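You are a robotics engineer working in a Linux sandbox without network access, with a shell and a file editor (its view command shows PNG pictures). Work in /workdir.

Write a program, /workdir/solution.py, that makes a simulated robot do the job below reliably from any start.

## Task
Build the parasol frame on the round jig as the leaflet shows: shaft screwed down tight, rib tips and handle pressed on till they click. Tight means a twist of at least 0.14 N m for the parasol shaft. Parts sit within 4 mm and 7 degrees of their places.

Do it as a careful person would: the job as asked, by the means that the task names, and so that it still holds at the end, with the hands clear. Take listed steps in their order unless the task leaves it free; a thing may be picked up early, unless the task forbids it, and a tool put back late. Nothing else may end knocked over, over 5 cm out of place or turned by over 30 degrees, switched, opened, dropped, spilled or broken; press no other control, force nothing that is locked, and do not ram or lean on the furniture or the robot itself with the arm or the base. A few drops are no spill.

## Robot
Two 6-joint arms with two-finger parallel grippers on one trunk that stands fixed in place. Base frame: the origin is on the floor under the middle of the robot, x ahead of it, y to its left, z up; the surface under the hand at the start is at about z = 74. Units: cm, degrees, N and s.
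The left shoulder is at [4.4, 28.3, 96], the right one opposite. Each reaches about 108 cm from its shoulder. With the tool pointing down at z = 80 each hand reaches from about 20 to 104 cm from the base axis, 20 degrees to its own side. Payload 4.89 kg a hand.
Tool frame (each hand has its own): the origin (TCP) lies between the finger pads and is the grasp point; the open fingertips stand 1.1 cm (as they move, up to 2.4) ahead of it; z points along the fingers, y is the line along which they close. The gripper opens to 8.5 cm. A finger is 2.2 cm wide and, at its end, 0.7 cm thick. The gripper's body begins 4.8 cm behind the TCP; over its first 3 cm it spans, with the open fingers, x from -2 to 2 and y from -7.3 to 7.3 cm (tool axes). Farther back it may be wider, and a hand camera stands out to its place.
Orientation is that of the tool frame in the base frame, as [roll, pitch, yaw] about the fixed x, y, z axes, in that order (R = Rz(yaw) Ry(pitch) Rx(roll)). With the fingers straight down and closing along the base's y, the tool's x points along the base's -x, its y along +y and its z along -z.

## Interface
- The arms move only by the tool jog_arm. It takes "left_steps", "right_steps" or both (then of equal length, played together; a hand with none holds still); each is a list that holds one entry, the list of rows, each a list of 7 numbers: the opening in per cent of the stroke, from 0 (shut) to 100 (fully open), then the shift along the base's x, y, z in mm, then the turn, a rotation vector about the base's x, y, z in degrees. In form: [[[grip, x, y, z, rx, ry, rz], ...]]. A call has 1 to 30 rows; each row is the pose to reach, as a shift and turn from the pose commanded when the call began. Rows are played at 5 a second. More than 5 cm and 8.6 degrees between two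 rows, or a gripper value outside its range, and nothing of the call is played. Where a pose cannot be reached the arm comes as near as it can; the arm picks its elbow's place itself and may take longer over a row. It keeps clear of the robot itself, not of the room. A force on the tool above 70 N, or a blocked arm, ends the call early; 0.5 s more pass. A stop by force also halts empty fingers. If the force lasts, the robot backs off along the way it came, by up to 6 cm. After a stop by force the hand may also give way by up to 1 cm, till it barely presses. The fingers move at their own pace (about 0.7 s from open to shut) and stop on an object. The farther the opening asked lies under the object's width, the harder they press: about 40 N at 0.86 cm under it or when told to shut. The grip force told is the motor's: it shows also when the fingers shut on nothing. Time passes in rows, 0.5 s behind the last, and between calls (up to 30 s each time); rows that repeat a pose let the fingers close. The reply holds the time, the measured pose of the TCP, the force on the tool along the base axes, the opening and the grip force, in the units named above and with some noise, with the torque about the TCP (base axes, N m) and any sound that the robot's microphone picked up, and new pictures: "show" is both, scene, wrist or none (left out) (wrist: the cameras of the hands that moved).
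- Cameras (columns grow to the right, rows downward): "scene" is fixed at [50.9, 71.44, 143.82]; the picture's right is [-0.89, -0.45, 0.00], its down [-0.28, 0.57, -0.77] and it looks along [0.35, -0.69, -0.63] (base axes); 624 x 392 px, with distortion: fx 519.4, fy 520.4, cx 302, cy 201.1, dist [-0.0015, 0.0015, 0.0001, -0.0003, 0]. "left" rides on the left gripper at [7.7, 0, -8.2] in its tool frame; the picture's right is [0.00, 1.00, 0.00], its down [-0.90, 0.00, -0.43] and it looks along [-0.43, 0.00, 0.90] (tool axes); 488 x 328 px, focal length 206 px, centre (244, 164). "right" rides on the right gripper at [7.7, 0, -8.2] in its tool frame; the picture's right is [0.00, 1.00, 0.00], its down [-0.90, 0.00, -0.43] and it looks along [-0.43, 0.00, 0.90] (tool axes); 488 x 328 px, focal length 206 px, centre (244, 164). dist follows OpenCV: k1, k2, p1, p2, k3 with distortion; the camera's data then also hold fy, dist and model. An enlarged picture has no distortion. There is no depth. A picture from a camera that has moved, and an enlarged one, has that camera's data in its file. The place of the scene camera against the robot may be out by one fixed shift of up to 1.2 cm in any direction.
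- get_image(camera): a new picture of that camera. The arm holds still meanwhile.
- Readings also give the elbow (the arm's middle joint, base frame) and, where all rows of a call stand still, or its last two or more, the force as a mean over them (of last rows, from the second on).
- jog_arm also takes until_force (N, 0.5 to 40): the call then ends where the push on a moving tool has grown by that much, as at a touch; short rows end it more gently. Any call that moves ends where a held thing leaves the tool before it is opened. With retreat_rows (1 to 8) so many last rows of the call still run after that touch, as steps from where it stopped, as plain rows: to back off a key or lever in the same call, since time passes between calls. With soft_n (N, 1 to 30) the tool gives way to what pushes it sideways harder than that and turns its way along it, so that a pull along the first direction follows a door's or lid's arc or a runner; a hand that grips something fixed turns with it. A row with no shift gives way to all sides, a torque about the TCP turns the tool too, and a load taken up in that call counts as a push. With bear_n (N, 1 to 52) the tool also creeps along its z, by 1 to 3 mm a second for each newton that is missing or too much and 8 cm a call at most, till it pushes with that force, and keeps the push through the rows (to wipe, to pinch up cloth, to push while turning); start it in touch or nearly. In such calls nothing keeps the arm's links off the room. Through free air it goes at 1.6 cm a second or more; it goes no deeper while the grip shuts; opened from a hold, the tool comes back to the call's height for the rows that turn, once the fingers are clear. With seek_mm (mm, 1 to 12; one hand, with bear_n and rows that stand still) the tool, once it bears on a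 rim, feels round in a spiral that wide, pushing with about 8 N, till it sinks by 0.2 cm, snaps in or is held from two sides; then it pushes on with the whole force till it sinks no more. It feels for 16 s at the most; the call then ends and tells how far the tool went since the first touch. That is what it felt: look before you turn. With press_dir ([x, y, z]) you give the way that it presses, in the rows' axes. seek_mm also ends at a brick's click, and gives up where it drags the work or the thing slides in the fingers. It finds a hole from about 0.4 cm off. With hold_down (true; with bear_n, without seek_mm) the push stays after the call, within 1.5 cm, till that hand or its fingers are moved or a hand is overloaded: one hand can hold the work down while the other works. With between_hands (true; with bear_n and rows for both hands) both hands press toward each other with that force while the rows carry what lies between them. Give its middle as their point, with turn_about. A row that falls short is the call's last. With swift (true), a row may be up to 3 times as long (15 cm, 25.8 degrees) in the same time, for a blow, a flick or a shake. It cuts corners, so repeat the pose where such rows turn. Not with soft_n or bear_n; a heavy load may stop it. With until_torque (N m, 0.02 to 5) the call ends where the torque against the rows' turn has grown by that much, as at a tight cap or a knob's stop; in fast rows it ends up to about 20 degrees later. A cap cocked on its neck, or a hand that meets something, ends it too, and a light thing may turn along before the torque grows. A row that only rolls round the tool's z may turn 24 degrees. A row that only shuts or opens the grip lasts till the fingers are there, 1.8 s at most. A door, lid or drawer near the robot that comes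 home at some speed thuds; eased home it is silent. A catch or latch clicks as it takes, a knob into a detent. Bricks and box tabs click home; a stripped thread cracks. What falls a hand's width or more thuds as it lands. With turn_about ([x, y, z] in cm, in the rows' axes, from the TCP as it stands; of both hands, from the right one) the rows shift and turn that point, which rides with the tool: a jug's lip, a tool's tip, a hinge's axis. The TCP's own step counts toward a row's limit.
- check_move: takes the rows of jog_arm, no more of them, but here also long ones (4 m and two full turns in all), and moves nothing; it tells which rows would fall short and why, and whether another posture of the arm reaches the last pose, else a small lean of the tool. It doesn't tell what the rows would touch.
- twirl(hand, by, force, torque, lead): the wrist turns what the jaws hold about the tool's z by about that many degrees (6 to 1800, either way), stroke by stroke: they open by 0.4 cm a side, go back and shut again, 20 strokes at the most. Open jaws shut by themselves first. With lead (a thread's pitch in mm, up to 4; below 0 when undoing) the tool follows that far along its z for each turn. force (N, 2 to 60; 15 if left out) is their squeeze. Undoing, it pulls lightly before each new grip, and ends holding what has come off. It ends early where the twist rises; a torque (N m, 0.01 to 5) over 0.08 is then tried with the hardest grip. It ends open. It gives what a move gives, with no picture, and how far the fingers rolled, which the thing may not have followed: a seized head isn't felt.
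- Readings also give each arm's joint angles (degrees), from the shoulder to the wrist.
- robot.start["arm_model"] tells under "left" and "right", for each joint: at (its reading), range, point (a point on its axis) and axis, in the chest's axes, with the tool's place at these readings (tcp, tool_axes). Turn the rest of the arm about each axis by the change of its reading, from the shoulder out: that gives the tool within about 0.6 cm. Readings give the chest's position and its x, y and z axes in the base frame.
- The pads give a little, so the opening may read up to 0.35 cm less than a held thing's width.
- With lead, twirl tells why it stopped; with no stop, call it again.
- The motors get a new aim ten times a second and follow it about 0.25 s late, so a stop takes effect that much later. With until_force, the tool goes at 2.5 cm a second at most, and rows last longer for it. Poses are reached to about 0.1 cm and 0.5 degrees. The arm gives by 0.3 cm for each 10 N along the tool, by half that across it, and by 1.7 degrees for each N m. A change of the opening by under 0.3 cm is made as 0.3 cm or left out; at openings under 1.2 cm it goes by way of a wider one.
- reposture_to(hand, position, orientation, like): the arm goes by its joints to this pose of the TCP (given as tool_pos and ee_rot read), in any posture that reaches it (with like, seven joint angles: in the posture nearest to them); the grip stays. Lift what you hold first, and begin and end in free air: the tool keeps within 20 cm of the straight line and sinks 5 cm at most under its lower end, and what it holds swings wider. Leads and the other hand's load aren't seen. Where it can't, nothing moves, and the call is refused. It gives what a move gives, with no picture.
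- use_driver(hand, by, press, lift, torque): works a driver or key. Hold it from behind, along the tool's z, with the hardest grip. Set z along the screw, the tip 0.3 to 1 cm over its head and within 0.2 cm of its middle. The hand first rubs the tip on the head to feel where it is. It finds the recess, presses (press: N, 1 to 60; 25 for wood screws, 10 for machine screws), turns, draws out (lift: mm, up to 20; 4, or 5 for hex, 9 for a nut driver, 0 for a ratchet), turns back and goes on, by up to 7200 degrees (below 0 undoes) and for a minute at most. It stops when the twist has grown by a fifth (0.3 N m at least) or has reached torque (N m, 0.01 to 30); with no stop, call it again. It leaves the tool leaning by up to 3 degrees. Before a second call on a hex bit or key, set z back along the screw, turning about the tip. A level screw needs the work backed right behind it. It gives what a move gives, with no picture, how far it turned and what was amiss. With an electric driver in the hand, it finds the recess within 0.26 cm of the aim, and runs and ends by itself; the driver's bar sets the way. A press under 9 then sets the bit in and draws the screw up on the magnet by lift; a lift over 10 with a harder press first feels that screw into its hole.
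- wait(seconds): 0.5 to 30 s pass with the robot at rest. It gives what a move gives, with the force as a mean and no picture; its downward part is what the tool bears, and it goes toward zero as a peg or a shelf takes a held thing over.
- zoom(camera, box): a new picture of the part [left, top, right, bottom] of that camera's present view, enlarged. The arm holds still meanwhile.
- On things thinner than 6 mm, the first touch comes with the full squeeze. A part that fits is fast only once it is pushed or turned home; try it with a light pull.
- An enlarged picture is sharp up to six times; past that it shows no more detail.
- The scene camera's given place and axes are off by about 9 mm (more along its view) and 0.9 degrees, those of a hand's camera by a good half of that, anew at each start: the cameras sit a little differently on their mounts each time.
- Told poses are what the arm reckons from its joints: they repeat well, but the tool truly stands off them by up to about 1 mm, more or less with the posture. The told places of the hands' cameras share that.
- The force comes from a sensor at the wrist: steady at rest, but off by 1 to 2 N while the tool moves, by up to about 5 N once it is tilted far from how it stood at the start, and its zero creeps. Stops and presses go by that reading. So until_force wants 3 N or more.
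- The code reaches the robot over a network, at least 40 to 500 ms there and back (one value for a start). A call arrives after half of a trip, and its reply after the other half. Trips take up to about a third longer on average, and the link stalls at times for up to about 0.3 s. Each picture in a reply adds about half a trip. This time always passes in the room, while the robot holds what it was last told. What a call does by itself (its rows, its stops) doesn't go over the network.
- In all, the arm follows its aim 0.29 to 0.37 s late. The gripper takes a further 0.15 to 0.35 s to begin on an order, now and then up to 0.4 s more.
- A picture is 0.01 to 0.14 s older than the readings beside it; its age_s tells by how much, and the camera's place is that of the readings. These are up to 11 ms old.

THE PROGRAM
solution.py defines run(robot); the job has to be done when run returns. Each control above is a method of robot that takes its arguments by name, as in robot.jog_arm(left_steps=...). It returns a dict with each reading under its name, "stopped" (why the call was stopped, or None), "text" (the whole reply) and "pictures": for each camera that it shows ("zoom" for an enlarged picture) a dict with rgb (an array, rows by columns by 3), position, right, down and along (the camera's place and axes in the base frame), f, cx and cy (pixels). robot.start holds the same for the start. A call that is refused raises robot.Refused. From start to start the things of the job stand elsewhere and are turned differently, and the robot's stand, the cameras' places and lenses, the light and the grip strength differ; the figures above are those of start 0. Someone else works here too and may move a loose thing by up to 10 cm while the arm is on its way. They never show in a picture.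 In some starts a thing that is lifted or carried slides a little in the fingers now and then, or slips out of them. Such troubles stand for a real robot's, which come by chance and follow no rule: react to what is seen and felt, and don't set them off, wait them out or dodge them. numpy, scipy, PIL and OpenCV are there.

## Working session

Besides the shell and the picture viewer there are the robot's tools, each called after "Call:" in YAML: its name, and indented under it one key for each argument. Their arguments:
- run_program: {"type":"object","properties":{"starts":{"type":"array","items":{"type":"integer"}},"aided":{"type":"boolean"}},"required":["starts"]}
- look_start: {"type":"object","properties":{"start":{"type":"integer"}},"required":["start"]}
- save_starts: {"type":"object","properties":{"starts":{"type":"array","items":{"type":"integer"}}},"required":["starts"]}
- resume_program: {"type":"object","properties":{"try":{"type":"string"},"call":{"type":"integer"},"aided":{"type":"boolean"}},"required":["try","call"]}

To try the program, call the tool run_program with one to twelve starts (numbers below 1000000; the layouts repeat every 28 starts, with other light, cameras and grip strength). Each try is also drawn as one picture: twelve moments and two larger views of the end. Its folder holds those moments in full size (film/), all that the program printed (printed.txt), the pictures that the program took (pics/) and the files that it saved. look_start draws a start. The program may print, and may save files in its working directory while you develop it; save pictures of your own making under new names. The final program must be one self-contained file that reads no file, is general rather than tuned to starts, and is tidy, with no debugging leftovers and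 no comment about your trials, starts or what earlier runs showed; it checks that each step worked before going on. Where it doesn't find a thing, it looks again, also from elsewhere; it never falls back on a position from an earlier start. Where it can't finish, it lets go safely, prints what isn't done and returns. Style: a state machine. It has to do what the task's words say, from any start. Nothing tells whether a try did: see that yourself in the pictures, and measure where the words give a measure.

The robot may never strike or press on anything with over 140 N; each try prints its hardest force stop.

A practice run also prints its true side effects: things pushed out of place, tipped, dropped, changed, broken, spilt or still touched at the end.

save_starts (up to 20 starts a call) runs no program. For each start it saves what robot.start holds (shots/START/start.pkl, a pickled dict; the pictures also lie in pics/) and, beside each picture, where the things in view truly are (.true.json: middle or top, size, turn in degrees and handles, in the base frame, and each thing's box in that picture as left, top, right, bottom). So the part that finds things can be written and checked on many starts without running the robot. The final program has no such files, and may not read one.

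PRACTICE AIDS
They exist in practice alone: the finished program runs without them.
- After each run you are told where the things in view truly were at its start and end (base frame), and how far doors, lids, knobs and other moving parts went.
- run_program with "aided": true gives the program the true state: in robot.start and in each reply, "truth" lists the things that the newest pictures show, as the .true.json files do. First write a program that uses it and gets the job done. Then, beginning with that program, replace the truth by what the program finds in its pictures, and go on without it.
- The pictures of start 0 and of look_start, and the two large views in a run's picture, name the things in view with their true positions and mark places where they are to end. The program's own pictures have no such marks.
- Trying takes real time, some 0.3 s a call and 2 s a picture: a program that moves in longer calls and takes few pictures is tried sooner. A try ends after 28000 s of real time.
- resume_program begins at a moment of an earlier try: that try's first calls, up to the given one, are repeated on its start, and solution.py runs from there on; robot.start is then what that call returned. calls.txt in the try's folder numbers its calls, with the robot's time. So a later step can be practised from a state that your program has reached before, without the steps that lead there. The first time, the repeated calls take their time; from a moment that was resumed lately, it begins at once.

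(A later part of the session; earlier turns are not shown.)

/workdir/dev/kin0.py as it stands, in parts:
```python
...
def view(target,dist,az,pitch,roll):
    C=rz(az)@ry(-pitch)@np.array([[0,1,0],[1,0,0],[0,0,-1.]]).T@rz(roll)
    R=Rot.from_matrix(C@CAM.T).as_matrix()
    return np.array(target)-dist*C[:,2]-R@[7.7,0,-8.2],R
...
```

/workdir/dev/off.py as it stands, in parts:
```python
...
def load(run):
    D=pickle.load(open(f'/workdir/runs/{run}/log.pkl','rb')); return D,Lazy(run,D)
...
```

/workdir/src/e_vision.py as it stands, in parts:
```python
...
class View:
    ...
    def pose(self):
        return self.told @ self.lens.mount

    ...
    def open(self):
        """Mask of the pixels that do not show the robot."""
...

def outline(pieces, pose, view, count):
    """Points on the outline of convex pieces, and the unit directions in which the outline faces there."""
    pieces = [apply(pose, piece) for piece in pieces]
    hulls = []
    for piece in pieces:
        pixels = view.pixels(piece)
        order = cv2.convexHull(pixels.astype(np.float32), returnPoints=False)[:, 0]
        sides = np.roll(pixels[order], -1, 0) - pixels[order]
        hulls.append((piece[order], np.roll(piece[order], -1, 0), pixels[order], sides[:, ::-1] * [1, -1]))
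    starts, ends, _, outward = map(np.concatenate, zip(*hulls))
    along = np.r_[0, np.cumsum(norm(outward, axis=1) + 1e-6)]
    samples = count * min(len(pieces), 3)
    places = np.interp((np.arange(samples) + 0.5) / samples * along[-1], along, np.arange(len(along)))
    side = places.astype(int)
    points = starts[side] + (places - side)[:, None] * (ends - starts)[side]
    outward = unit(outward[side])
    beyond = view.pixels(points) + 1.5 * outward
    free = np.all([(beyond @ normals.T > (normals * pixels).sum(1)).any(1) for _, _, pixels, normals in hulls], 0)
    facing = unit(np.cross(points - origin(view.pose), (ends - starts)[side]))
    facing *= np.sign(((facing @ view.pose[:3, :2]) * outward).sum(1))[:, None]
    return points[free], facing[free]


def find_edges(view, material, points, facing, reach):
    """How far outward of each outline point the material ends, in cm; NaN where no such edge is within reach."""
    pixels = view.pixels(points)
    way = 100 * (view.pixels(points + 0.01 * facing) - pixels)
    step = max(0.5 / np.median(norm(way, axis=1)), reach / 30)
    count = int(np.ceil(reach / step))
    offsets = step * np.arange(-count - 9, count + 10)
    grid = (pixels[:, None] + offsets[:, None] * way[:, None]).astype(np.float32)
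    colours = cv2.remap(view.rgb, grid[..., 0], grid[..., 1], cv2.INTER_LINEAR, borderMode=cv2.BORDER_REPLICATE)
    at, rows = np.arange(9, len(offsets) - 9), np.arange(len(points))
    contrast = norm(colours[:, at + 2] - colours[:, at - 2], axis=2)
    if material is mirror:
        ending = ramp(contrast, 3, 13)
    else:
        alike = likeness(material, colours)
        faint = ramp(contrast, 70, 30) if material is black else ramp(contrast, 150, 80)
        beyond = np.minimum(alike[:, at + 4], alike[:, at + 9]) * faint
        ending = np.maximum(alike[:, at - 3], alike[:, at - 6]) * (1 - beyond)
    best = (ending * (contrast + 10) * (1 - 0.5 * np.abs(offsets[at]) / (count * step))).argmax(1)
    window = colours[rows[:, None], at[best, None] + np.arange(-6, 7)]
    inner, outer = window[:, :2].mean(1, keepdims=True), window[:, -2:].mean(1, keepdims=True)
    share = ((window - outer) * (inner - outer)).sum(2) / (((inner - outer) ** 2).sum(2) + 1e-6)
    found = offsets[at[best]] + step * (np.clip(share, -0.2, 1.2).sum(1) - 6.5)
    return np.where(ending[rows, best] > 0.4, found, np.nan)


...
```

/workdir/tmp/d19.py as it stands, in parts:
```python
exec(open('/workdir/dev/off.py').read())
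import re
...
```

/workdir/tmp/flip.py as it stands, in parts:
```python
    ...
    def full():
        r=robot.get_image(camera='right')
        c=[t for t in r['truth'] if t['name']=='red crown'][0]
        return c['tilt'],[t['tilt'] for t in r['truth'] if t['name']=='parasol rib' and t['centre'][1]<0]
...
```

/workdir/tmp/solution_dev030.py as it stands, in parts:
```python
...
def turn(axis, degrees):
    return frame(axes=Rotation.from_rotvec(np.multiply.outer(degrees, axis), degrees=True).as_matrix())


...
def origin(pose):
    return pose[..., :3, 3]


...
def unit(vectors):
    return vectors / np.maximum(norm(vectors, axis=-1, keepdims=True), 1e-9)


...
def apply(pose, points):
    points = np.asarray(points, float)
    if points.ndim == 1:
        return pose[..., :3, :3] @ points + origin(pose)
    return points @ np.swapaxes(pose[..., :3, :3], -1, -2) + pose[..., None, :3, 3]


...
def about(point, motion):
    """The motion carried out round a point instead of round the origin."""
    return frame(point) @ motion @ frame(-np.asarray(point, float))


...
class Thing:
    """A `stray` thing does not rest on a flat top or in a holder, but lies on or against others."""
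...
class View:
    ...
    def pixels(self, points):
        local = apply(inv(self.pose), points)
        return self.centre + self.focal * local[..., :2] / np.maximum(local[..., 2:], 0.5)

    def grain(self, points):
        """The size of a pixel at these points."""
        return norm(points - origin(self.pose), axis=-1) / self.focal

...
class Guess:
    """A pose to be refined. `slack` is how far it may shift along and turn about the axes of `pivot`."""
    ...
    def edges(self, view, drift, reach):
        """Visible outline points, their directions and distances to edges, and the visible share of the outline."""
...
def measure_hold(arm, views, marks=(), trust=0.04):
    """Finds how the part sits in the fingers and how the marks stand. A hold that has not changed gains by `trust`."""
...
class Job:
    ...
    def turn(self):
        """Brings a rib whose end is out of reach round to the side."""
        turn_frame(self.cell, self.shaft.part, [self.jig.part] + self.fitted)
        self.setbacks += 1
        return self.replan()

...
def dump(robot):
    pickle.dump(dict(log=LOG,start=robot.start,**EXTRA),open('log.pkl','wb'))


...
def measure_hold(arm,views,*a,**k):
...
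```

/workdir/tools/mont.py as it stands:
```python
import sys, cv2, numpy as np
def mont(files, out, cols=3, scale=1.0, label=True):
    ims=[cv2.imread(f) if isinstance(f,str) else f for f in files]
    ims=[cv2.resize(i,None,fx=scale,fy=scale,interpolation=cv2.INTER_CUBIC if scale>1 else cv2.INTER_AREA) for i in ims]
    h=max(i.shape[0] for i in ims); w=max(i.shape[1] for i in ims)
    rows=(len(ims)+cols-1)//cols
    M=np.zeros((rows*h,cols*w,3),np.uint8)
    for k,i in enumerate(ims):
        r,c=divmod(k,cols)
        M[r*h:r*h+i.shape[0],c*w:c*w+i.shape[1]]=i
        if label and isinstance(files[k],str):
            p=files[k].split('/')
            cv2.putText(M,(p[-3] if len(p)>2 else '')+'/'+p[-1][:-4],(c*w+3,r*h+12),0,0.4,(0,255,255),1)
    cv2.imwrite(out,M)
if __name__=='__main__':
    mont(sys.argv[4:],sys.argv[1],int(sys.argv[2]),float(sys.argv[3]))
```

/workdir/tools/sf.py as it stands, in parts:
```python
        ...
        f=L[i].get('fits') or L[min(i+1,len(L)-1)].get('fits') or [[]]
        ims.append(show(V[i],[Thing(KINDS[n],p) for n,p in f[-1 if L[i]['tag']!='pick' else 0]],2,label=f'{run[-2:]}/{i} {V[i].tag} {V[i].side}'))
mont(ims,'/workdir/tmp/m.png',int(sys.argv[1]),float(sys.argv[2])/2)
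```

View /workdir/tmp/m.png

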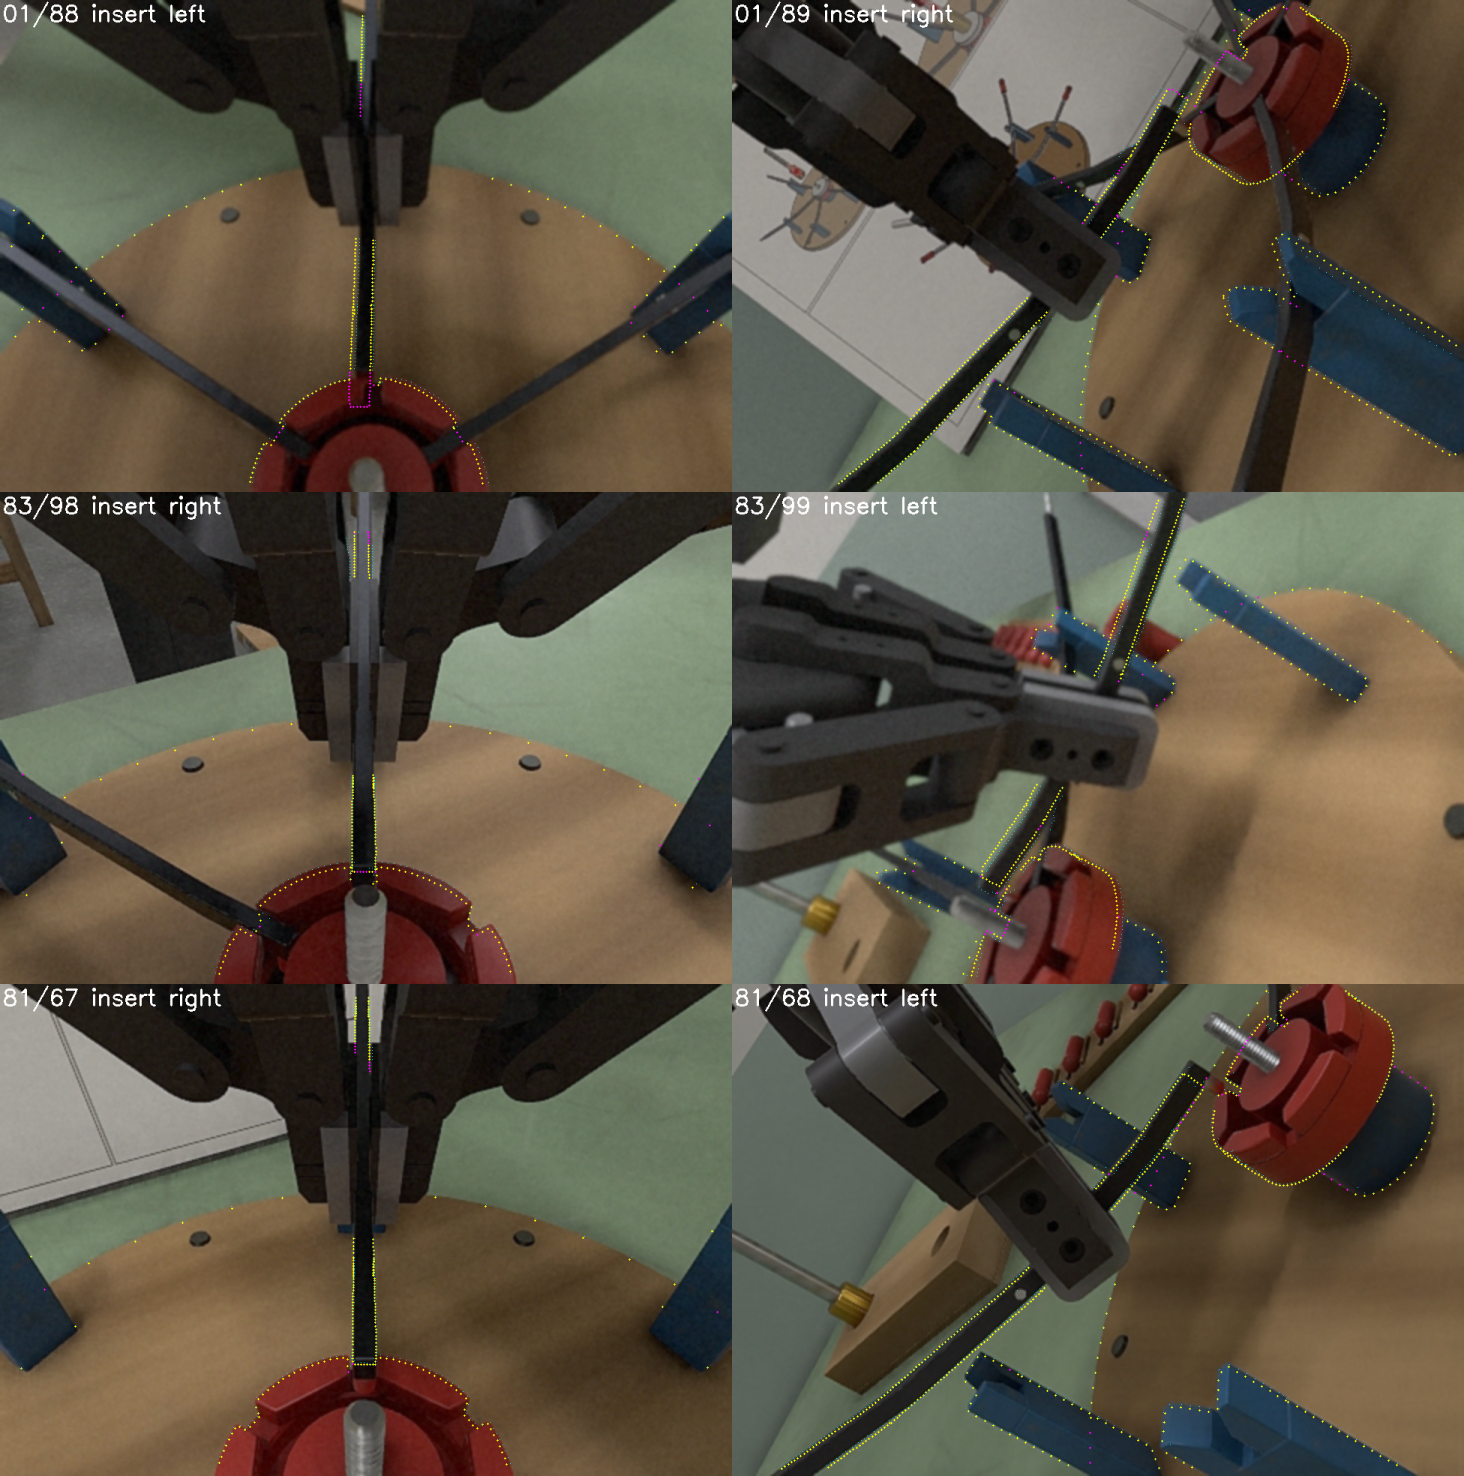

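```bash
cd /workdir && cat > tmp/h1.py <<'P'
# h1.py variant runs... : along-rib convergence of measure_hold
exec(open('/workdir/dev/off.py').read())
import inspect
POW=float(sys.argv[1])
src=open('/workdir/src/e_vision.py').read()
src=src[src.index('def outline'):src.index('def find_edges')]
if POW>0:
    src=src.replace('starts, ends, _, outward','starts, ends, px, outward').replace('norm(outward, axis=1) + 1e-6','norm(outward, axis=1) * (px @ unit(outward).T).std(0) ** POW + 1e-6')
    exec(src)
def slide(s): return about([3.2,0,38.],turn(Y,-np.degrees(s/37)))
out=[]
for run in sys.argv[3:]:
    D,V=load(run); L=D['log']
    for i in range(len(L)-1):
        if L[i]['tag'] in('hover','insert') and L[i+1]['tag']==L[i]['tag'] and 'fits' not in L[i] and L[i+1].get('fits') and L[i+1]['fits'][0][0][0]=='rib':
            vs=[V[i],V[i+1]]; c=vs[1].cell; arm=getattr(c,vs[0].side); res=[]
            logged=L[i+1]['fits'][-1][0][1]
            for s in(0,-.5,.5):
                c.things=[Thing(t.kind,t.pose.copy()) for t in vs[1].things]
                part=min((t for t in c.things if t.kind is RIB),key=lambda t:norm(t.middle-apply(logged,RIB.middle)))
                part.pose=logged@slide(s); arm.load=part; arm.hold=inv(arm.pose)@part.pose
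                marks=[t for t in c.things if t.kind in(JIG,CROWN)] if L[i]['tag']=='insert' else []
                try: measure_hold(arm,vs,marks); res.append(origin(inv(logged)@part.pose))
                except Trouble: res.append(np.full(3,np.nan))
            out.append((run,i,L[i]['tag'],np.array(res),inv(arm.pose)@logged))
pickle.dump(out,open(sys.argv[2],'wb'))
R=np.array([o[3] for o in out]); T=np.array([o[2] for o in out])
for t in('hover','insert'):
    sp=np.ptp(R[T==t][:,:,0],axis=1); print(t,len(sp),'spread pct',np.nanpercentile(sp,[50,75,90,97]),'nan',np.isnan(sp).sum(),'mean',np.nanmedian(R[T==t][:,:,0],0))
P
export OMP_NUM_THREADS=1; (time timeout 560 python3 tmp/h1.py 0 tmp/h0.pkl 030_start81 030_start83 030_start101 030_start98) 2>&1 | grep -v "^$\|user\|sys" & (timeout 560 python3 tmp/h1.py 1 tmp/h10.pkl 030_start81 030_start83 030_start101 030_start98 | sed 's/^/P1 /'); wait
```

```text
hover 27 spread pct [0.65 1.02 1.02 1.02] nan 0 mean [ 0.   -0.51  0.51]
insert 34 spread pct [0.62 1.01 1.02 1.03] nan 0 mean [-0.   -0.51  0.2 ]
real	2m0.629s
P1 hover 27 spread pct [0.4  0.49 0.58 0.72] nan 0 mean [ 0.01 -0.02  0.1 ]
P1 insert 34 spread pct [0.12 0.5  0.75 1.3 ] nan 0 mean [0.01 0.02 0.22]
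```

```bash
cd /workdir && cat src/f_finding.py
```

```text
# ---------------------------------------------------------------- finding things on the table

GRID = 0.25
FARTHEST_X = 113.0
BERTHED = (0.3, 0.3, 0.06, 0.5, 0.5, 1)
RESTING = (1.0, 1.0, 0.06, 0.3, 0.3, 15)
HELD_FAST = (0.03, 0.08, 0.04, 0.5, 0.7, 0.5)
SLID = (0.4, 0.1, 0.4, 0.7, 6, 0.7)
JOLTED = (0.3, 0.3, 0.5, 4, 4, 3)
ASKEW = (1.0, 1.0, 1.0, 15, 15, 15)
TIPPED_IN_FORK = [rib_point(FORK_SPAN[1]) @ turn(Y, pitch) @ inv(rib_point(FORK_SPAN[1] - slide))
                  for pitch in (20, 32, 44, 56) for slide in (0, 0.8, 1.6, 2.8, 4.2)]


def lattice(low, high, level, step):
    xs, ys = np.meshgrid(np.arange(low[0], high[0], step), np.arange(low[1], high[1], step), indexing="ij")
    return np.stack([xs, ys, np.full(xs.shape, float(level))], -1)


def fuse(material, views, points, doubt=1e-12):
    """Mean likeness of points to a material. Near and steep views count most; `doubt` fades what few of them show."""
    total, weight = 0, doubt
    for view in views:
        values, rays = view.shows(material, points), origin(view.pose) - points
        trust = np.isfinite(values) * np.abs(rays[..., 2]) / (rays ** 2).sum(-1) ** 2
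        total, weight = total + trust * np.nan_to_num(values), weight + trust
    return (total / weight).astype(np.float32)


def table_corners(views, level):
    """The near right and the far left corner of the green top."""
    points = lattice((10, -110), (160, 110), level, 0.5)
    mask = cv2.morphologyEx((fuse(green, views, points) > 0.5).astype(np.uint8), cv2.MORPH_OPEN, np.ones((5, 5)))
    count, labels, sizes, _ = cv2.connectedComponentsWithStats(mask)
    if count < 2:
        raise Trouble("the table is not in sight")
    top = np.isin(labels, 1 + np.flatnonzero(sizes[1:, 4] > 0.3 * sizes[1:, 4].max()))
    rows, columns = (np.flatnonzero(sums > 0.25 * sums.max()) for sums in (top.sum(1), top.sum(0)))
    return points[rows[0], columns[0]], points[rows[-1], columns[-1]]


def stencil(pieces):
    """Weights that tell the footprint of convex pieces from a band round it."""
    half = int(max(np.abs(piece[:, :2]).max() for piece in pieces) / GRID) + 5
    inside = np.zeros((2 * half + 1,) * 2, np.uint8)
    for piece in pieces:
        cv2.fillConvexPoly(inside, cv2.convexHull(np.rint(half + piece[:, 1::-1] / GRID).astype(np.int32)), 1)
    band = cv2.dilate(inside, cv2.getStructuringElement(cv2.MORPH_ELLIPSE, (7, 7))) - inside
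    return (inside / inside.sum() - band / band.sum()).astype(np.float32)


def peaks(score, radius):
    """Where a chart of scores is highest, and where else it comes close to that, away from its border."""
    border = int(np.ceil(0.2 * radius / GRID))
    score = np.pad(score[border:-border, border:-border], border)
    tops = np.where(score == maximum_filter(score, int(2 * radius / GRID) + 1), score, 0).ravel()
    best, *others = np.argsort(tops)[:-4:-1]
    return [np.unravel_index(i, score.shape) for i in [best] + [i for i in others if tops[i] > 0.75 * tops[best]]]


def match(kind, pose, slack, views, around, drift=0.06):
    """The guess that fits the views best near a pose or near one of its lookalikes."""
    def fit(start):
        guess = Guess(kind, start, slack, around=around)
        if views:
            refine([guess], views, np.clip(0.12 * kind.radius, 0.6, 3), drift)
        return guess

    first = fit(pose)
    others = [fit(first.pose @ lookalike) for lookalike in kind.lookalikes if first.rating > 0.25]
    best = max([first] + others, key=lambda guess: guess.rating)
    best.pose = kind.spun_like(best.pose, pose)
    return best


def chords(points, length, count, random):
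    """Random frames that stand at one of the points, with their x toward another that is about a length away."""
    starts = random.choice(points, count)
    ways = random.choice(points, (12, count)) - random.normal(starts, 0.05)
    along = unit(ways[np.abs(norm(ways, axis=2) - length).argmin(0), np.arange(count)])
    across = unit(np.cross(along, random.normal(size=(count, 3))))
    return frame(starts, np.stack([along, across, np.cross(along, across)], -1))


def leaders(scores, poses, most):
    """The poses by falling score, with no more than `most` from any one patch of the table."""
    poses, counts = poses[np.argsort(-scores)], defaultdict(itertools.count)
    return poses[[next(counts[x, y]) < most for x, y, _ in origin(poses) // 6]]


def distinct(kind, scores, poses, most):
    """The best scored poses that differ from each other."""
    kept, centred = [], frame(kind.middle)
    for i in np.argsort(scores)[::-1]:
        if scores[i] < 0.1 or len(kept) == most:
            break
        if not any(within(kind.spun_like(poses[i], other) @ centred, other @ centred, 1.2, 25) for other in kept):
            kept.append(poses[i])
    return kept


class Search:
    """Looks for things in a set of views. Each find is added to `things`, which are not found twice."""

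    def __init__(self, views, table, things, drift=0.06):
        self.views, self.corners, self.things, self.drift = views, table, things, drift
        self.table = lattice(*table, table[0][2], GRID)
        self.maps = {}

    @property
    def solids(self):
        return [solid for thing in self.things for solid in thing.solids]

    def floor(self):
        """The table's points, raised to the tops of the holders on it."""
        points = self.table.copy()
        for top in (thing.solids[0] for thing in self.things if not thing.kind.stations):
            points[gaps([top], self.table + 0.3 * Z, 0) < 0, 2] = origin(top.pose)[2] + top.half[2]
        return points

    def chart(self, kind, material, floor, height):
        """Likeness to a material at a height over the floor, without what known things account for."""
        height = min(height, 2.5)
        points = floor + height * Z
        if not kind.stations:
            return fuse(material, self.views, points) * (floor[..., 2] == self.table[..., 2])
        if (material, height) not in self.maps:
            self.maps[material, height] = fuse(material, self.views, points)
        alike = [solid for thing in self.things if material in thing.kind.shapes for solid in thing.solids]
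        return self.maps[material, height] * (gaps(alike, points, 0.3) > 0)

    def sightings(self, kind):
        """Resting poses whose footprints stand out in the charts."""
        floor, found = self.floor(), []
        for leaning in kind.leanings:
            rests, rated = kind.rests(leaning, min(ROUND, np.degrees(0.45 / min(kind.radius, 8)))), []
            charts = {material: self.chart(kind, material, floor, apply(rests[0], np.vstack(pieces))[:, 2].mean())
                      for material, pieces in kind.shapes.items()}
            for rest in rests:
                score = sum(cv2.filter2D(charts[material], -1, stencil([apply(rest, piece) for piece in pieces]))
                            for material, pieces in kind.shapes.items())
                rated += [(score[peak], frame(floor[peak]) @ rest) for peak in peaks(score, kind.radius)]
            found += distinct(kind, *zip(*rated), 2 + 6 // len(kind.leanings))
        return found

    def strays(self, kind, spot, step=0.25, count=40000):
        """Poses in any attitude round a spot that fill space of the kind's colours in which nothing known stands."""
        near, far = np.minimum(self.corners, [FARTHEST_X, np.inf, np.inf])
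        low, high = np.clip([spot - 17 - kind.radius, spot + 17 + kind.radius], near, far)
        points = np.stack([lattice(low, high + step, low[2] + height, step) for height in np.arange(0, 11, step)])
        space = np.max([[fuse(material, self.views, layer, 4e-5) for layer in points] for material in kind.shapes], 0)
        space[space > 0.2] *= gaps(self.solids, points[space > 0.2], 0.15) > 0
        seeds = points[space - uniform_filter(space, int((2 * np.ptp(kind.points, axis=0).min() + 1) / step)) > 0.27]
        if not len(seeds):
            return []
        space **= 2
        random, reach = np.random.default_rng(0), np.ptp(kind.points, axis=0) / 2 + 1
        probes = random.uniform(-reach, reach, (20000, 3))
        outside = gaps(kind.solids, probes + kind.middle, 0)
        inner, band = probes[outside < -0.08][:50], probes[np.abs(outside - 0.6) < 0.2][:50]

        def score(poses):
            inside, around = (map_coordinates(space, (apply(poses, each) - low).T[[2, 0, 1]] / step, order=1).T.mean(-1)
                              for each in (inner, band))
            return inside - around

        poses = chords(seeds, 0.7 * kind.radius, count, random) @ inv(chords(inner, 0.7 * kind.radius, count, random))
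        poses = poses[angle_between(poses[:, :3, 2], Z) < max(kind.leanings) + 60]
        poses = leaders(np.concatenate([score(some) for some in np.array_split(poses, 10)]), poses, 30)[:240]
        for spread in np.geomspace(0.5, 0.05, 20):
            shifts, turns = random.normal(0, spread, (2, 40, 3)) * np.linspace(0, 1, 40)[:, None]
            turns = Rotation.from_rotvec(turns * reach / reach.max() / 1.5).as_matrix()
            trials = poses[:, None] @ frame(shifts * reach / 2, turns)
            poses = trials[np.arange(len(poses)), score(trials).argmax(1)]
        poses = leaders(score(poses), poses, 8)
        return distinct(kind, score(poses), poses @ frame(-kind.middle), 12)

    def vacant(self, kind, poses):
        """Those of the poses that no known thing of the kind takes up."""
        taken = [thing.pose for thing in self.things if thing.kind is kind]
        return [pose for pose in poses if all(norm(origin(pose - other)) > 1 for other in taken)]

    def berths(self, kind):
        poses = [thing.pose @ berth for thing in self.things for berth in thing.kind.berths.get(kind, [])]
        return self.vacant(kind, poses)

    def test(self, kind, pose, slack):
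        """Refines a pose in the views that show it largest."""
        middle = apply(pose, kind.middle)
        views = [view for view in self.views if np.isfinite(view.shows(green, apply(pose, kind.points))).mean() > 0.4]
        views.sort(key=lambda view: view.grain(middle))
        coarsest = max([kind.radius / 60] + [1.5 * view.grain(middle) for view in views[:2]])
        views = [view for view in views if view.grain(middle) < coarsest][:4 + int(kind.radius / 4)]
        return match(kind, pose, slack, views, self.solids, self.drift)

    def unseated(self, rib):
        """Whether the views show that a fitted rib has left its place, or lies too high at the crown or the fork."""
        others = Search(self.views, self.corners, [thing for thing in self.things if thing is not rib])
        guess = others.test(RIB, rib.pose, JOLTED)
        rise = max(((guess.pose - rib.pose) @ rib_point(radius))[2, 3] for radius in (RIB_PIN[0], FORK_SPAN[0]))
        return guess.seen > 1 and (guess.support < 0.22 or rise > 0.55)

    def plausible(self, guess):
        """Whether a guess is over the table, outside of the known things, and resting on something."""
        body = carried(guess.kind, guess.pose)
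        (front, right, level), (back, left, _), (xs, ys, zs, radii) = *self.corners, body.T
        room = gaps(guess.around, body[:, :3], 0)
        free = (xs < back - 1.2) & (ys > right + 1) & (room > 0)
        borne = (np.minimum(room, zs - level) - radii).min() < 0.6
        return free.mean() > 0.85 and xs.mean() > front + 0.4 and ys.mean() < left - 0.4 and borne

    def without(self, solids):
        """The same search with some solids masked out of the views."""
        return Search([view.without(grown(solids, 0.25)) for view in self.views], self.corners, self.things)

    def astray(self, kind, seats, spot):
        """Guesses at the seats and round a spot. Known things of like colours and the jig's forks are masked out."""
        alike = [thing for thing in self.things if thing.kind.shapes.keys() & kind.shapes.keys()]
        clear = self.without([solid for thing in alike for solid in thing.solids])
        forks = [solid for thing in self.things if thing.kind is JIG for solid in thing.solids[1:]]
        poses = clear.without(forks).strays(kind, spot) + [shift(z=0.4) @ pose for pose in self.sightings(kind)]
        guesses = [guess for pose in poses if self.plausible(guess := clear.test(kind, pose, ASKEW))
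                   and self.test(kind, guess.pose, HELD_FAST).rating > 0.35]
        upsets = TIPPED_IN_FORK if kind is RIB else []
        return guesses + [self.test(kind, seat @ upset, ASKEW)
                          for seat in self.vacant(kind, seats) for upset in [frame(), *upsets]]

    def right_way_round(self, rib):
        """A rib's bar looks the same end for end; the bright spigot tells how it lies."""
        poses = rib @ RIB_CHORD @ turn(Z, [0, 180]) @ inv(RIB_CHORD)
        return poses[fuse(steel, self.views, apply(poses @ RIB_END, np.outer([0.3, 0.6, 0.9], Z))).sum(1).argmax()]

    def find(self, kind, seats=(), spot=None):
        """The best supported thing of a kind, or None. If one was lost at a spot, it need not lie flat."""
        berthed = [guess for pose in self.berths(kind) if (guess := self.test(kind, pose, BERTHED)).rating > 0.4]
        resting = berthed or [guess for pose in self.sightings(kind)
                              if (guess := self.test(kind, pose, RESTING)).rating > 0.52 and self.plausible(guess)]
        need, astray = max([0.52] + [guess.rating + 0.06 for guess in resting]), []
        if spot is not None and not berthed and need < 0.92:
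            astray = [guess for guess in self.astray(kind, seats, spot) if guess.rating > need]
        if not resting + astray:
            return None
        pose = max(resting + astray, key=lambda guess: guess.rating).pose
        if kind is RIB and not berthed:
            pose = self.right_way_round(pose)
        self.things.append(Thing(kind, pose, bool(astray)))
        return self.things[-1]
```

```bash
cd /workdir && sed -i 's/^out=\[\]$/import os\nif os.environ.get("LA"): RIB.lookalikes=tuple(slide(s) for s in eval(os.environ["LA"]))\nout=[]/' tmp/h1.py && export OMP_NUM_THREADS=1; (LA="-.6,.6" timeout 560 python3 tmp/h1.py 0.7 tmp/h07.pkl 030_start81 030_start83 030_start101 030_start98 | sed 's/^/P.7 /') & (LA="-.6,.6" timeout 560 python3 tmp/h1.py 1 tmp/h10.pkl 030_start81 030_start83 030_start101 030_start98 | sed 's/^/P1 /'); wait; python3 - <<'P'
import pickle,numpy as np
np.set_printoptions(precision=2,suppress=True)
for a,b in zip(pickle.load(open('/workdir/tmp/h10.pkl','rb')),pickle.load(open('/workdir/tmp/h07.pkl','rb'))):
    if np.abs(a[3][:,0]).max()>.15: print(a[:3],a[3][:,0],b[3][:,0])
P
```

```text
P.7 hover 27 spread pct [0.15 0.5  0.52 0.67] nan 0 mean [0.   0.01 0.1 ]
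P.7 insert 34 spread pct [0.09 0.53 0.98 1.29] nan 0 mean [ 0.01 -0.01  0.14]
P1 hover 27 spread pct [0.15 0.45 0.5  0.72] nan 0 mean [0.01 0.01 0.07]
P1 insert 34 spread pct [0.08 0.46 0.78 1.3 ] nan 0 mean [0.01 0.02 0.22]
('030_start81', 65, 'hover') [-0.03 -0.47 -0.23] [-0.21 -0.48 -0.23]
('030_start81', 69, 'insert') [-0.01 -0.03  0.2 ] [-0.01 -0.18  0.03]
('030_start81', 81, 'hover') [0.02 0.13 0.17] [0.02 0.13 0.16]
('030_start81', 83, 'insert') [0.34 0.35 0.48] [0.33 0.33 0.48]
('030_start81', 88, 'hover') [ 0.01 -0.45  0.07] [0.01 0.05 0.07]
('030_start83', 47, 'hover') [ 0.    0.01 -0.34] [0.   0.01 0.03]
('030_start83', 56, 'insert') [-0.01  0.45  0.5 ] [-0.01 -0.03  0.5 ]
('030_start83', 61, 'hover') [-0.01 -0.47 -0.26] [-0.01 -0.48 -0.26]
('030_start83', 63, 'insert') [ 0.61 -0.12  0.52] [-0.01 -0.12  0.52]
('030_start83', 96, 'hover') [-0.01 -0.5  -0.31] [-0.   -0.5  -0.28]
('030_start83', 98, 'insert') [-1.22 -0.49 -0.42] [-0.42 -0.5  -0.43]
('030_start83', 100, 'insert') [-0.   -0.02  0.51] [-0.   -0.02 -0.01]
('030_start83', 102, 'insert') [0.41 0.41 0.5 ] [-0.   -0.01  0.5 ]
('030_start83', 106, 'hover') [0.01 0.11 0.51] [0.   0.07 0.51]
('030_start83', 108, 'insert') [0.32 0.32 0.33] [ 0.32 -0.51  0.33]
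('030_start83', 113, 'hover') [ 0.02 -0.48  0.17] [0.02 0.15 0.49]
('030_start101', 60, 'insert') [-0.03  0.29  0.3 ] [-0.02 -0.11  0.5 ]
('030_start101', 65, 'hover') [0.02 0.22 0.22] [0.01 0.2  0.51]
('030_start101', 67, 'insert') [0.41 0.42 0.49] [0.41 0.42 0.49]
('030_start101', 74, 'insert') [0.34 0.34 0.48] [0.35 0.34 0.49]
('030_start101', 79, 'hover') [0.01 0.17 0.2 ] [0.01 0.17 0.49]
('030_start101', 81, 'insert') [0.16 0.15 0.16] [0.16 0.15 0.16]
('030_start101', 86, 'hover') [0.61 0.61 0.53] [0.65 0.64 0.51]
('030_start101', 88, 'insert') [-0.45 -0.49  0.71] [ 0.71 -0.5   0.7 ]
('030_start101', 90, 'insert') [-0.46 -0.5   0.8 ] [ 0.79 -0.5   0.65]
('030_start101', 92, 'insert') [-0.63 -0.55  0.68] [ 0.69 -0.63  0.52]
('030_start101', 96, 'hover') [0.03 0.2  0.48] [0.03 0.2  0.21]
('030_start101', 98, 'insert') [0.35 0.35 0.47] [0.35 0.35 0.36]
('030_start101', 100, 'insert') [0.54 0.54 0.53] [ 0.   -0.51  0.53]
('030_start101', 107, 'insert') [ 0.02 -0.5   0.1 ] [ 0.01 -0.5   0.1 ]
('030_start98', 58, 'hover') [-0.03 -0.47  0.52] [-0.01 -0.27  0.52]
('030_start98', 60, 'insert') [ 0.   -0.    0.52] [-0.    0.    0.52]
('030_start98', 67, 'insert') [0.27 0.27 0.46] [0.26 0.26 0.27]
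('030_start98', 79, 'hover') [0.02 0.15 0.18] [0.18 0.19 0.19]
('030_start98', 81, 'insert') [0.05 0.24 0.25] [0.24 0.24 0.26]
('030_start98', 86, 'hover') [0.01 0.04 0.48] [ 0.01 -0.05  0.49]
('030_start98', 93, 'hover') [0.   0.13 0.16] [-0.01 -0.13  0.51]
```

```bash
cd /workdir && cat > tmp/h2.py <<'P'
# crops round the rib's ends: h2.py RUN "idx" ...
exec(open('/workdir/dev/off.py').read())
ims=[]
def crop(v,pose,p,label):
    c=v.pixels(apply(pose,p)); r=1.6/v.grain(apply(pose,p)); s=120/r
    M=np.array([[s,0,120-s*c[0]],[0,s,120-s*c[1]]])
    im=cv2.warpAffine((255*np.clip(v.rgb[...,::-1]/230,0,1)**.7).astype('u1'),M,(240,240),flags=cv2.INTER_CUBIC)
    P,F,O,_=Guess(RIB,pose,RESTING).edges(v,np.zeros(3),.5)
    for q,f,o in zip(P,F,O):
        cv2.circle(im,tuple((M@np.r_[v.pixels(q),1]).astype(int).tolist()),1,(0,255,255) if o==o else (255,0,255),-1)
        if o==o: cv2.circle(im,tuple((M@np.r_[v.pixels(q+o*f),1]).astype(int).tolist()),1,(255,255,0),-1)
    cv2.putText(im,label,(3,14),0,.5,(255,255,255),1); return im
for run,idx in zip(sys.argv[1::2],sys.argv[2::2]):
    D,V=load(run); L=D['log']
    for i in map(int,idx.split()):
        pose=L[i+1]['fits'][-1][0][1]
        ims+=[crop(V[i],pose,[0,0,.8],f'{run[-2:]}/{i}'),crop(V[i+1],pose,[0,0,.8],''),crop(V[i+1],pose,origin(RIB_END),'')]
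mont(ims,'/workdir/tmp/m.png',6,1)
P
OMP_NUM_THREADS=1 python3 tmp/h2.py 030_start81 "83 65 88" 030_start101 "67 74 88 96" 030_start98 "58 60 67"
```

```text
(no output)
```

View /workdir/tmp/m.png

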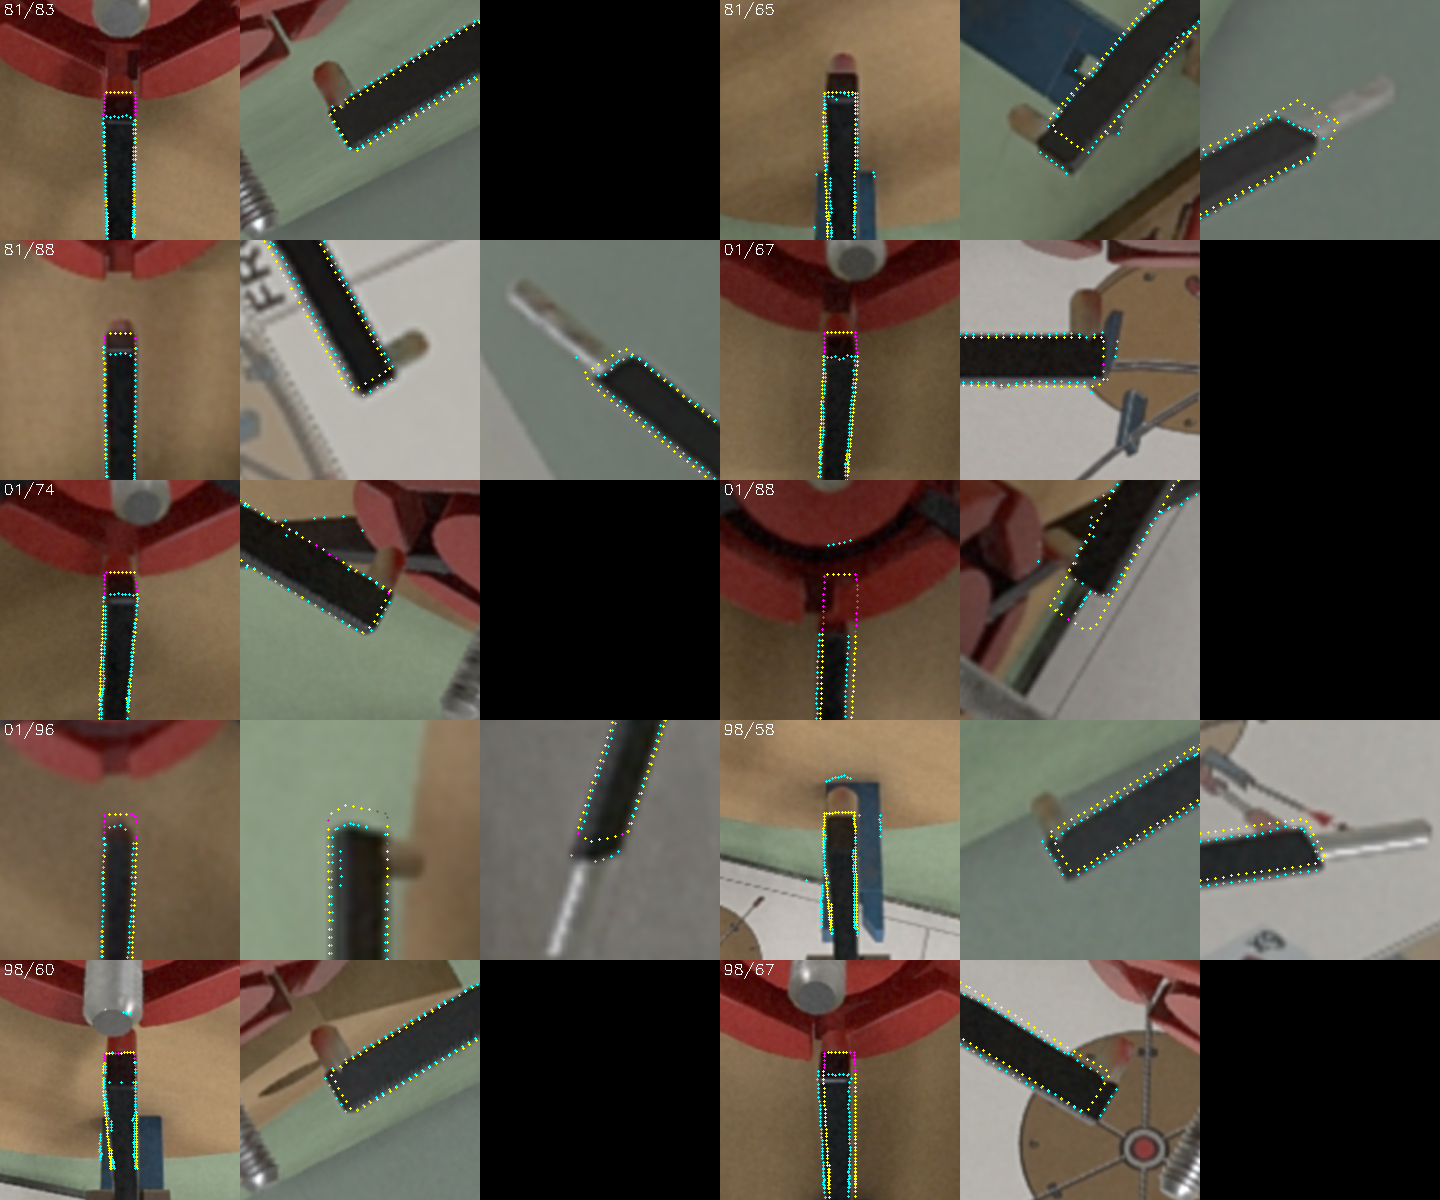

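```bash
cd /workdir && python3 - <<'P'
s=open('tmp/h1.py').read()
a=s.index("POW=float"); b=s.index("def slide")
s=s[:a]+'''K,MINR=eval(sys.argv[1])
_outline=outline
def outline(pieces,pose,view,count):
    points,facing=_outline(pieces,pose,view,count)
    if pieces is RIB.shapes[black]:
        side=abs(unit(origin(view.pose)-points.mean(0))@pose[:3,1])
        n=np.where(np.abs(facing@pose[:3,0])>.7,max(MINR,round(K*side)),1)
        return points.repeat(n,0),facing.repeat(n,0)
    return points,facing
'''+s[b:]
open('tmp/h1.py','w').write(s)
P
export OMP_NUM_THREADS=1; (LA="-.6,.6" timeout 560 python3 tmp/h1.py 8,0 tmp/h07.pkl 030_start81 030_start83 030_start101 030_start98 | sed 's/^/8,0 /') & (LA="-.6,.6" timeout 560 python3 tmp/h1.py 8,1 tmp/h10.pkl 030_start81 030_start83 030_start101 030_start98 | sed 's/^/8,1 /'); wait; cat > tmp/h3.py <<'P'
import pickle,numpy as np
np.set_printoptions(precision=2,suppress=True)
for a,b in zip(pickle.load(open('/workdir/tmp/h10.pkl','rb')),pickle.load(open('/workdir/tmp/h07.pkl','rb'))):
    if max(np.abs(a[3][:,0]).max(),np.abs(b[3][:,0]).max())>.15: print(a[:3],a[3][:,0],b[3][:,0])
P
python3 tmp/h3.py
```

```text
8,0 hover 27 spread pct [0.11 0.46 0.48 0.68] nan 0 mean [-0.   -0.09  0.02]
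8,0 insert 34 spread pct [0.05 0.46 0.71 1.74] nan 0 mean [-0.   -0.06  0.01]
8,1 hover 27 spread pct [0.11 0.46 0.55 0.7 ] nan 0 mean [-0.   -0.06  0.03]
8,1 insert 34 spread pct [0.06 0.52 0.98 1.74] nan 0 mean [-0.   -0.09  0.01]
('030_start81', 60, 'insert') [-0.   -1.76  0.  ] [-0.   -1.77  0.  ]
('030_start81', 65, 'hover') [-0.02 -0.5  -0.35] [-0.02 -0.5  -0.36]
('030_start81', 67, 'insert') [ 0.   -0.37 -0.37] [ 0.   -0.37 -0.37]
('030_start81', 69, 'insert') [-0.01 -0.19  0.5 ] [-0.18 -0.19  0.49]
('030_start81', 76, 'insert') [ 0.01 -1.72  0.02] [ 0.   -1.72  0.02]
('030_start81', 81, 'hover') [ 0.   -0.46  0.46] [ 0.   -0.46  0.46]
('030_start81', 88, 'hover') [-0.01 -0.47 -0.07] [-0.01 -0.47 -0.06]
('030_start81', 95, 'hover') [0.01 0.03 0.47] [0.01 0.04 0.47]
('030_start83', 54, 'hover') [-0.   -0.04  0.45] [-0.   -0.04  0.45]
('030_start83', 56, 'insert') [-0.01 -0.02  0.49] [-0.01 -0.02  0.49]
('030_start83', 61, 'hover') [-0.02 -0.47 -0.24] [-0.02 -0.47 -0.24]
('030_start83', 96, 'hover') [-0.59 -0.52 -0.58] [-0.59 -0.52 -0.59]
('030_start83', 98, 'insert') [-0.4  -0.49 -0.41] [-0.39 -0.49 -0.4 ]
('030_start83', 106, 'hover') [-0.01 -0.12  0.51] [-0.01 -0.12 -0.04]
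('030_start83', 108, 'insert') [-0.15 -0.16 -0.16] [-0.16 -0.16 -0.16]
('030_start83', 113, 'hover') [ 0.   -0.51  0.13] [ 0.   -0.51  0.1 ]
('030_start83', 115, 'insert') [-0.01 -0.51 -0.01] [-0.01 -0.04 -0.01]
('030_start101', 58, 'hover') [-0.01 -0.48 -0.11] [-0.01 -0.48 -0.11]
('030_start101', 67, 'insert') [-0.01 -0.11  0.49] [-0.01 -0.11  0.03]
('030_start101', 79, 'hover') [0.01 0.16 0.48] [0.01 0.16 0.48]
('030_start101', 81, 'insert') [0.15 0.15 0.16] [0.15 0.15 0.16]
('030_start101', 86, 'hover') [0.47 0.51 0.51] [0.47 0.51 0.51]
('030_start101', 88, 'insert') [ 0.58 -0.51  0.53] [0.58 0.58 0.53]
('030_start101', 90, 'insert') [0.6  0.61 0.61] [0.6  0.61 0.61]
('030_start101', 92, 'insert') [0.54 0.55 0.53] [0.54 0.54 0.52]
('030_start101', 96, 'hover') [0.19 0.19 0.49] [0.2  0.22 0.49]
('030_start101', 98, 'insert') [ 0.2  -0.52  0.21] [ 0.19 -0.52  0.21]
('030_start101', 100, 'insert') [ 0.   -0.01  0.52] [ 0.   -0.06  0.51]
('030_start101', 107, 'insert') [ 0.03 -0.5   0.1 ] [ 0.03 -0.5   0.1 ]
('030_start98', 58, 'hover') [-0.01 -0.47 -0.09] [-0.01 -0.47 -0.09]
('030_start98', 65, 'hover') [-0.02 -0.48 -0.16] [-0.02 -0.48 -0.17]
('030_start98', 74, 'insert') [ 0.01 -1.5   0.04] [ 0.01 -1.5   0.04]
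('030_start98', 95, 'insert') [-0.02 -0.51 -0.06] [-0.02 -0.51 -0.06]
```

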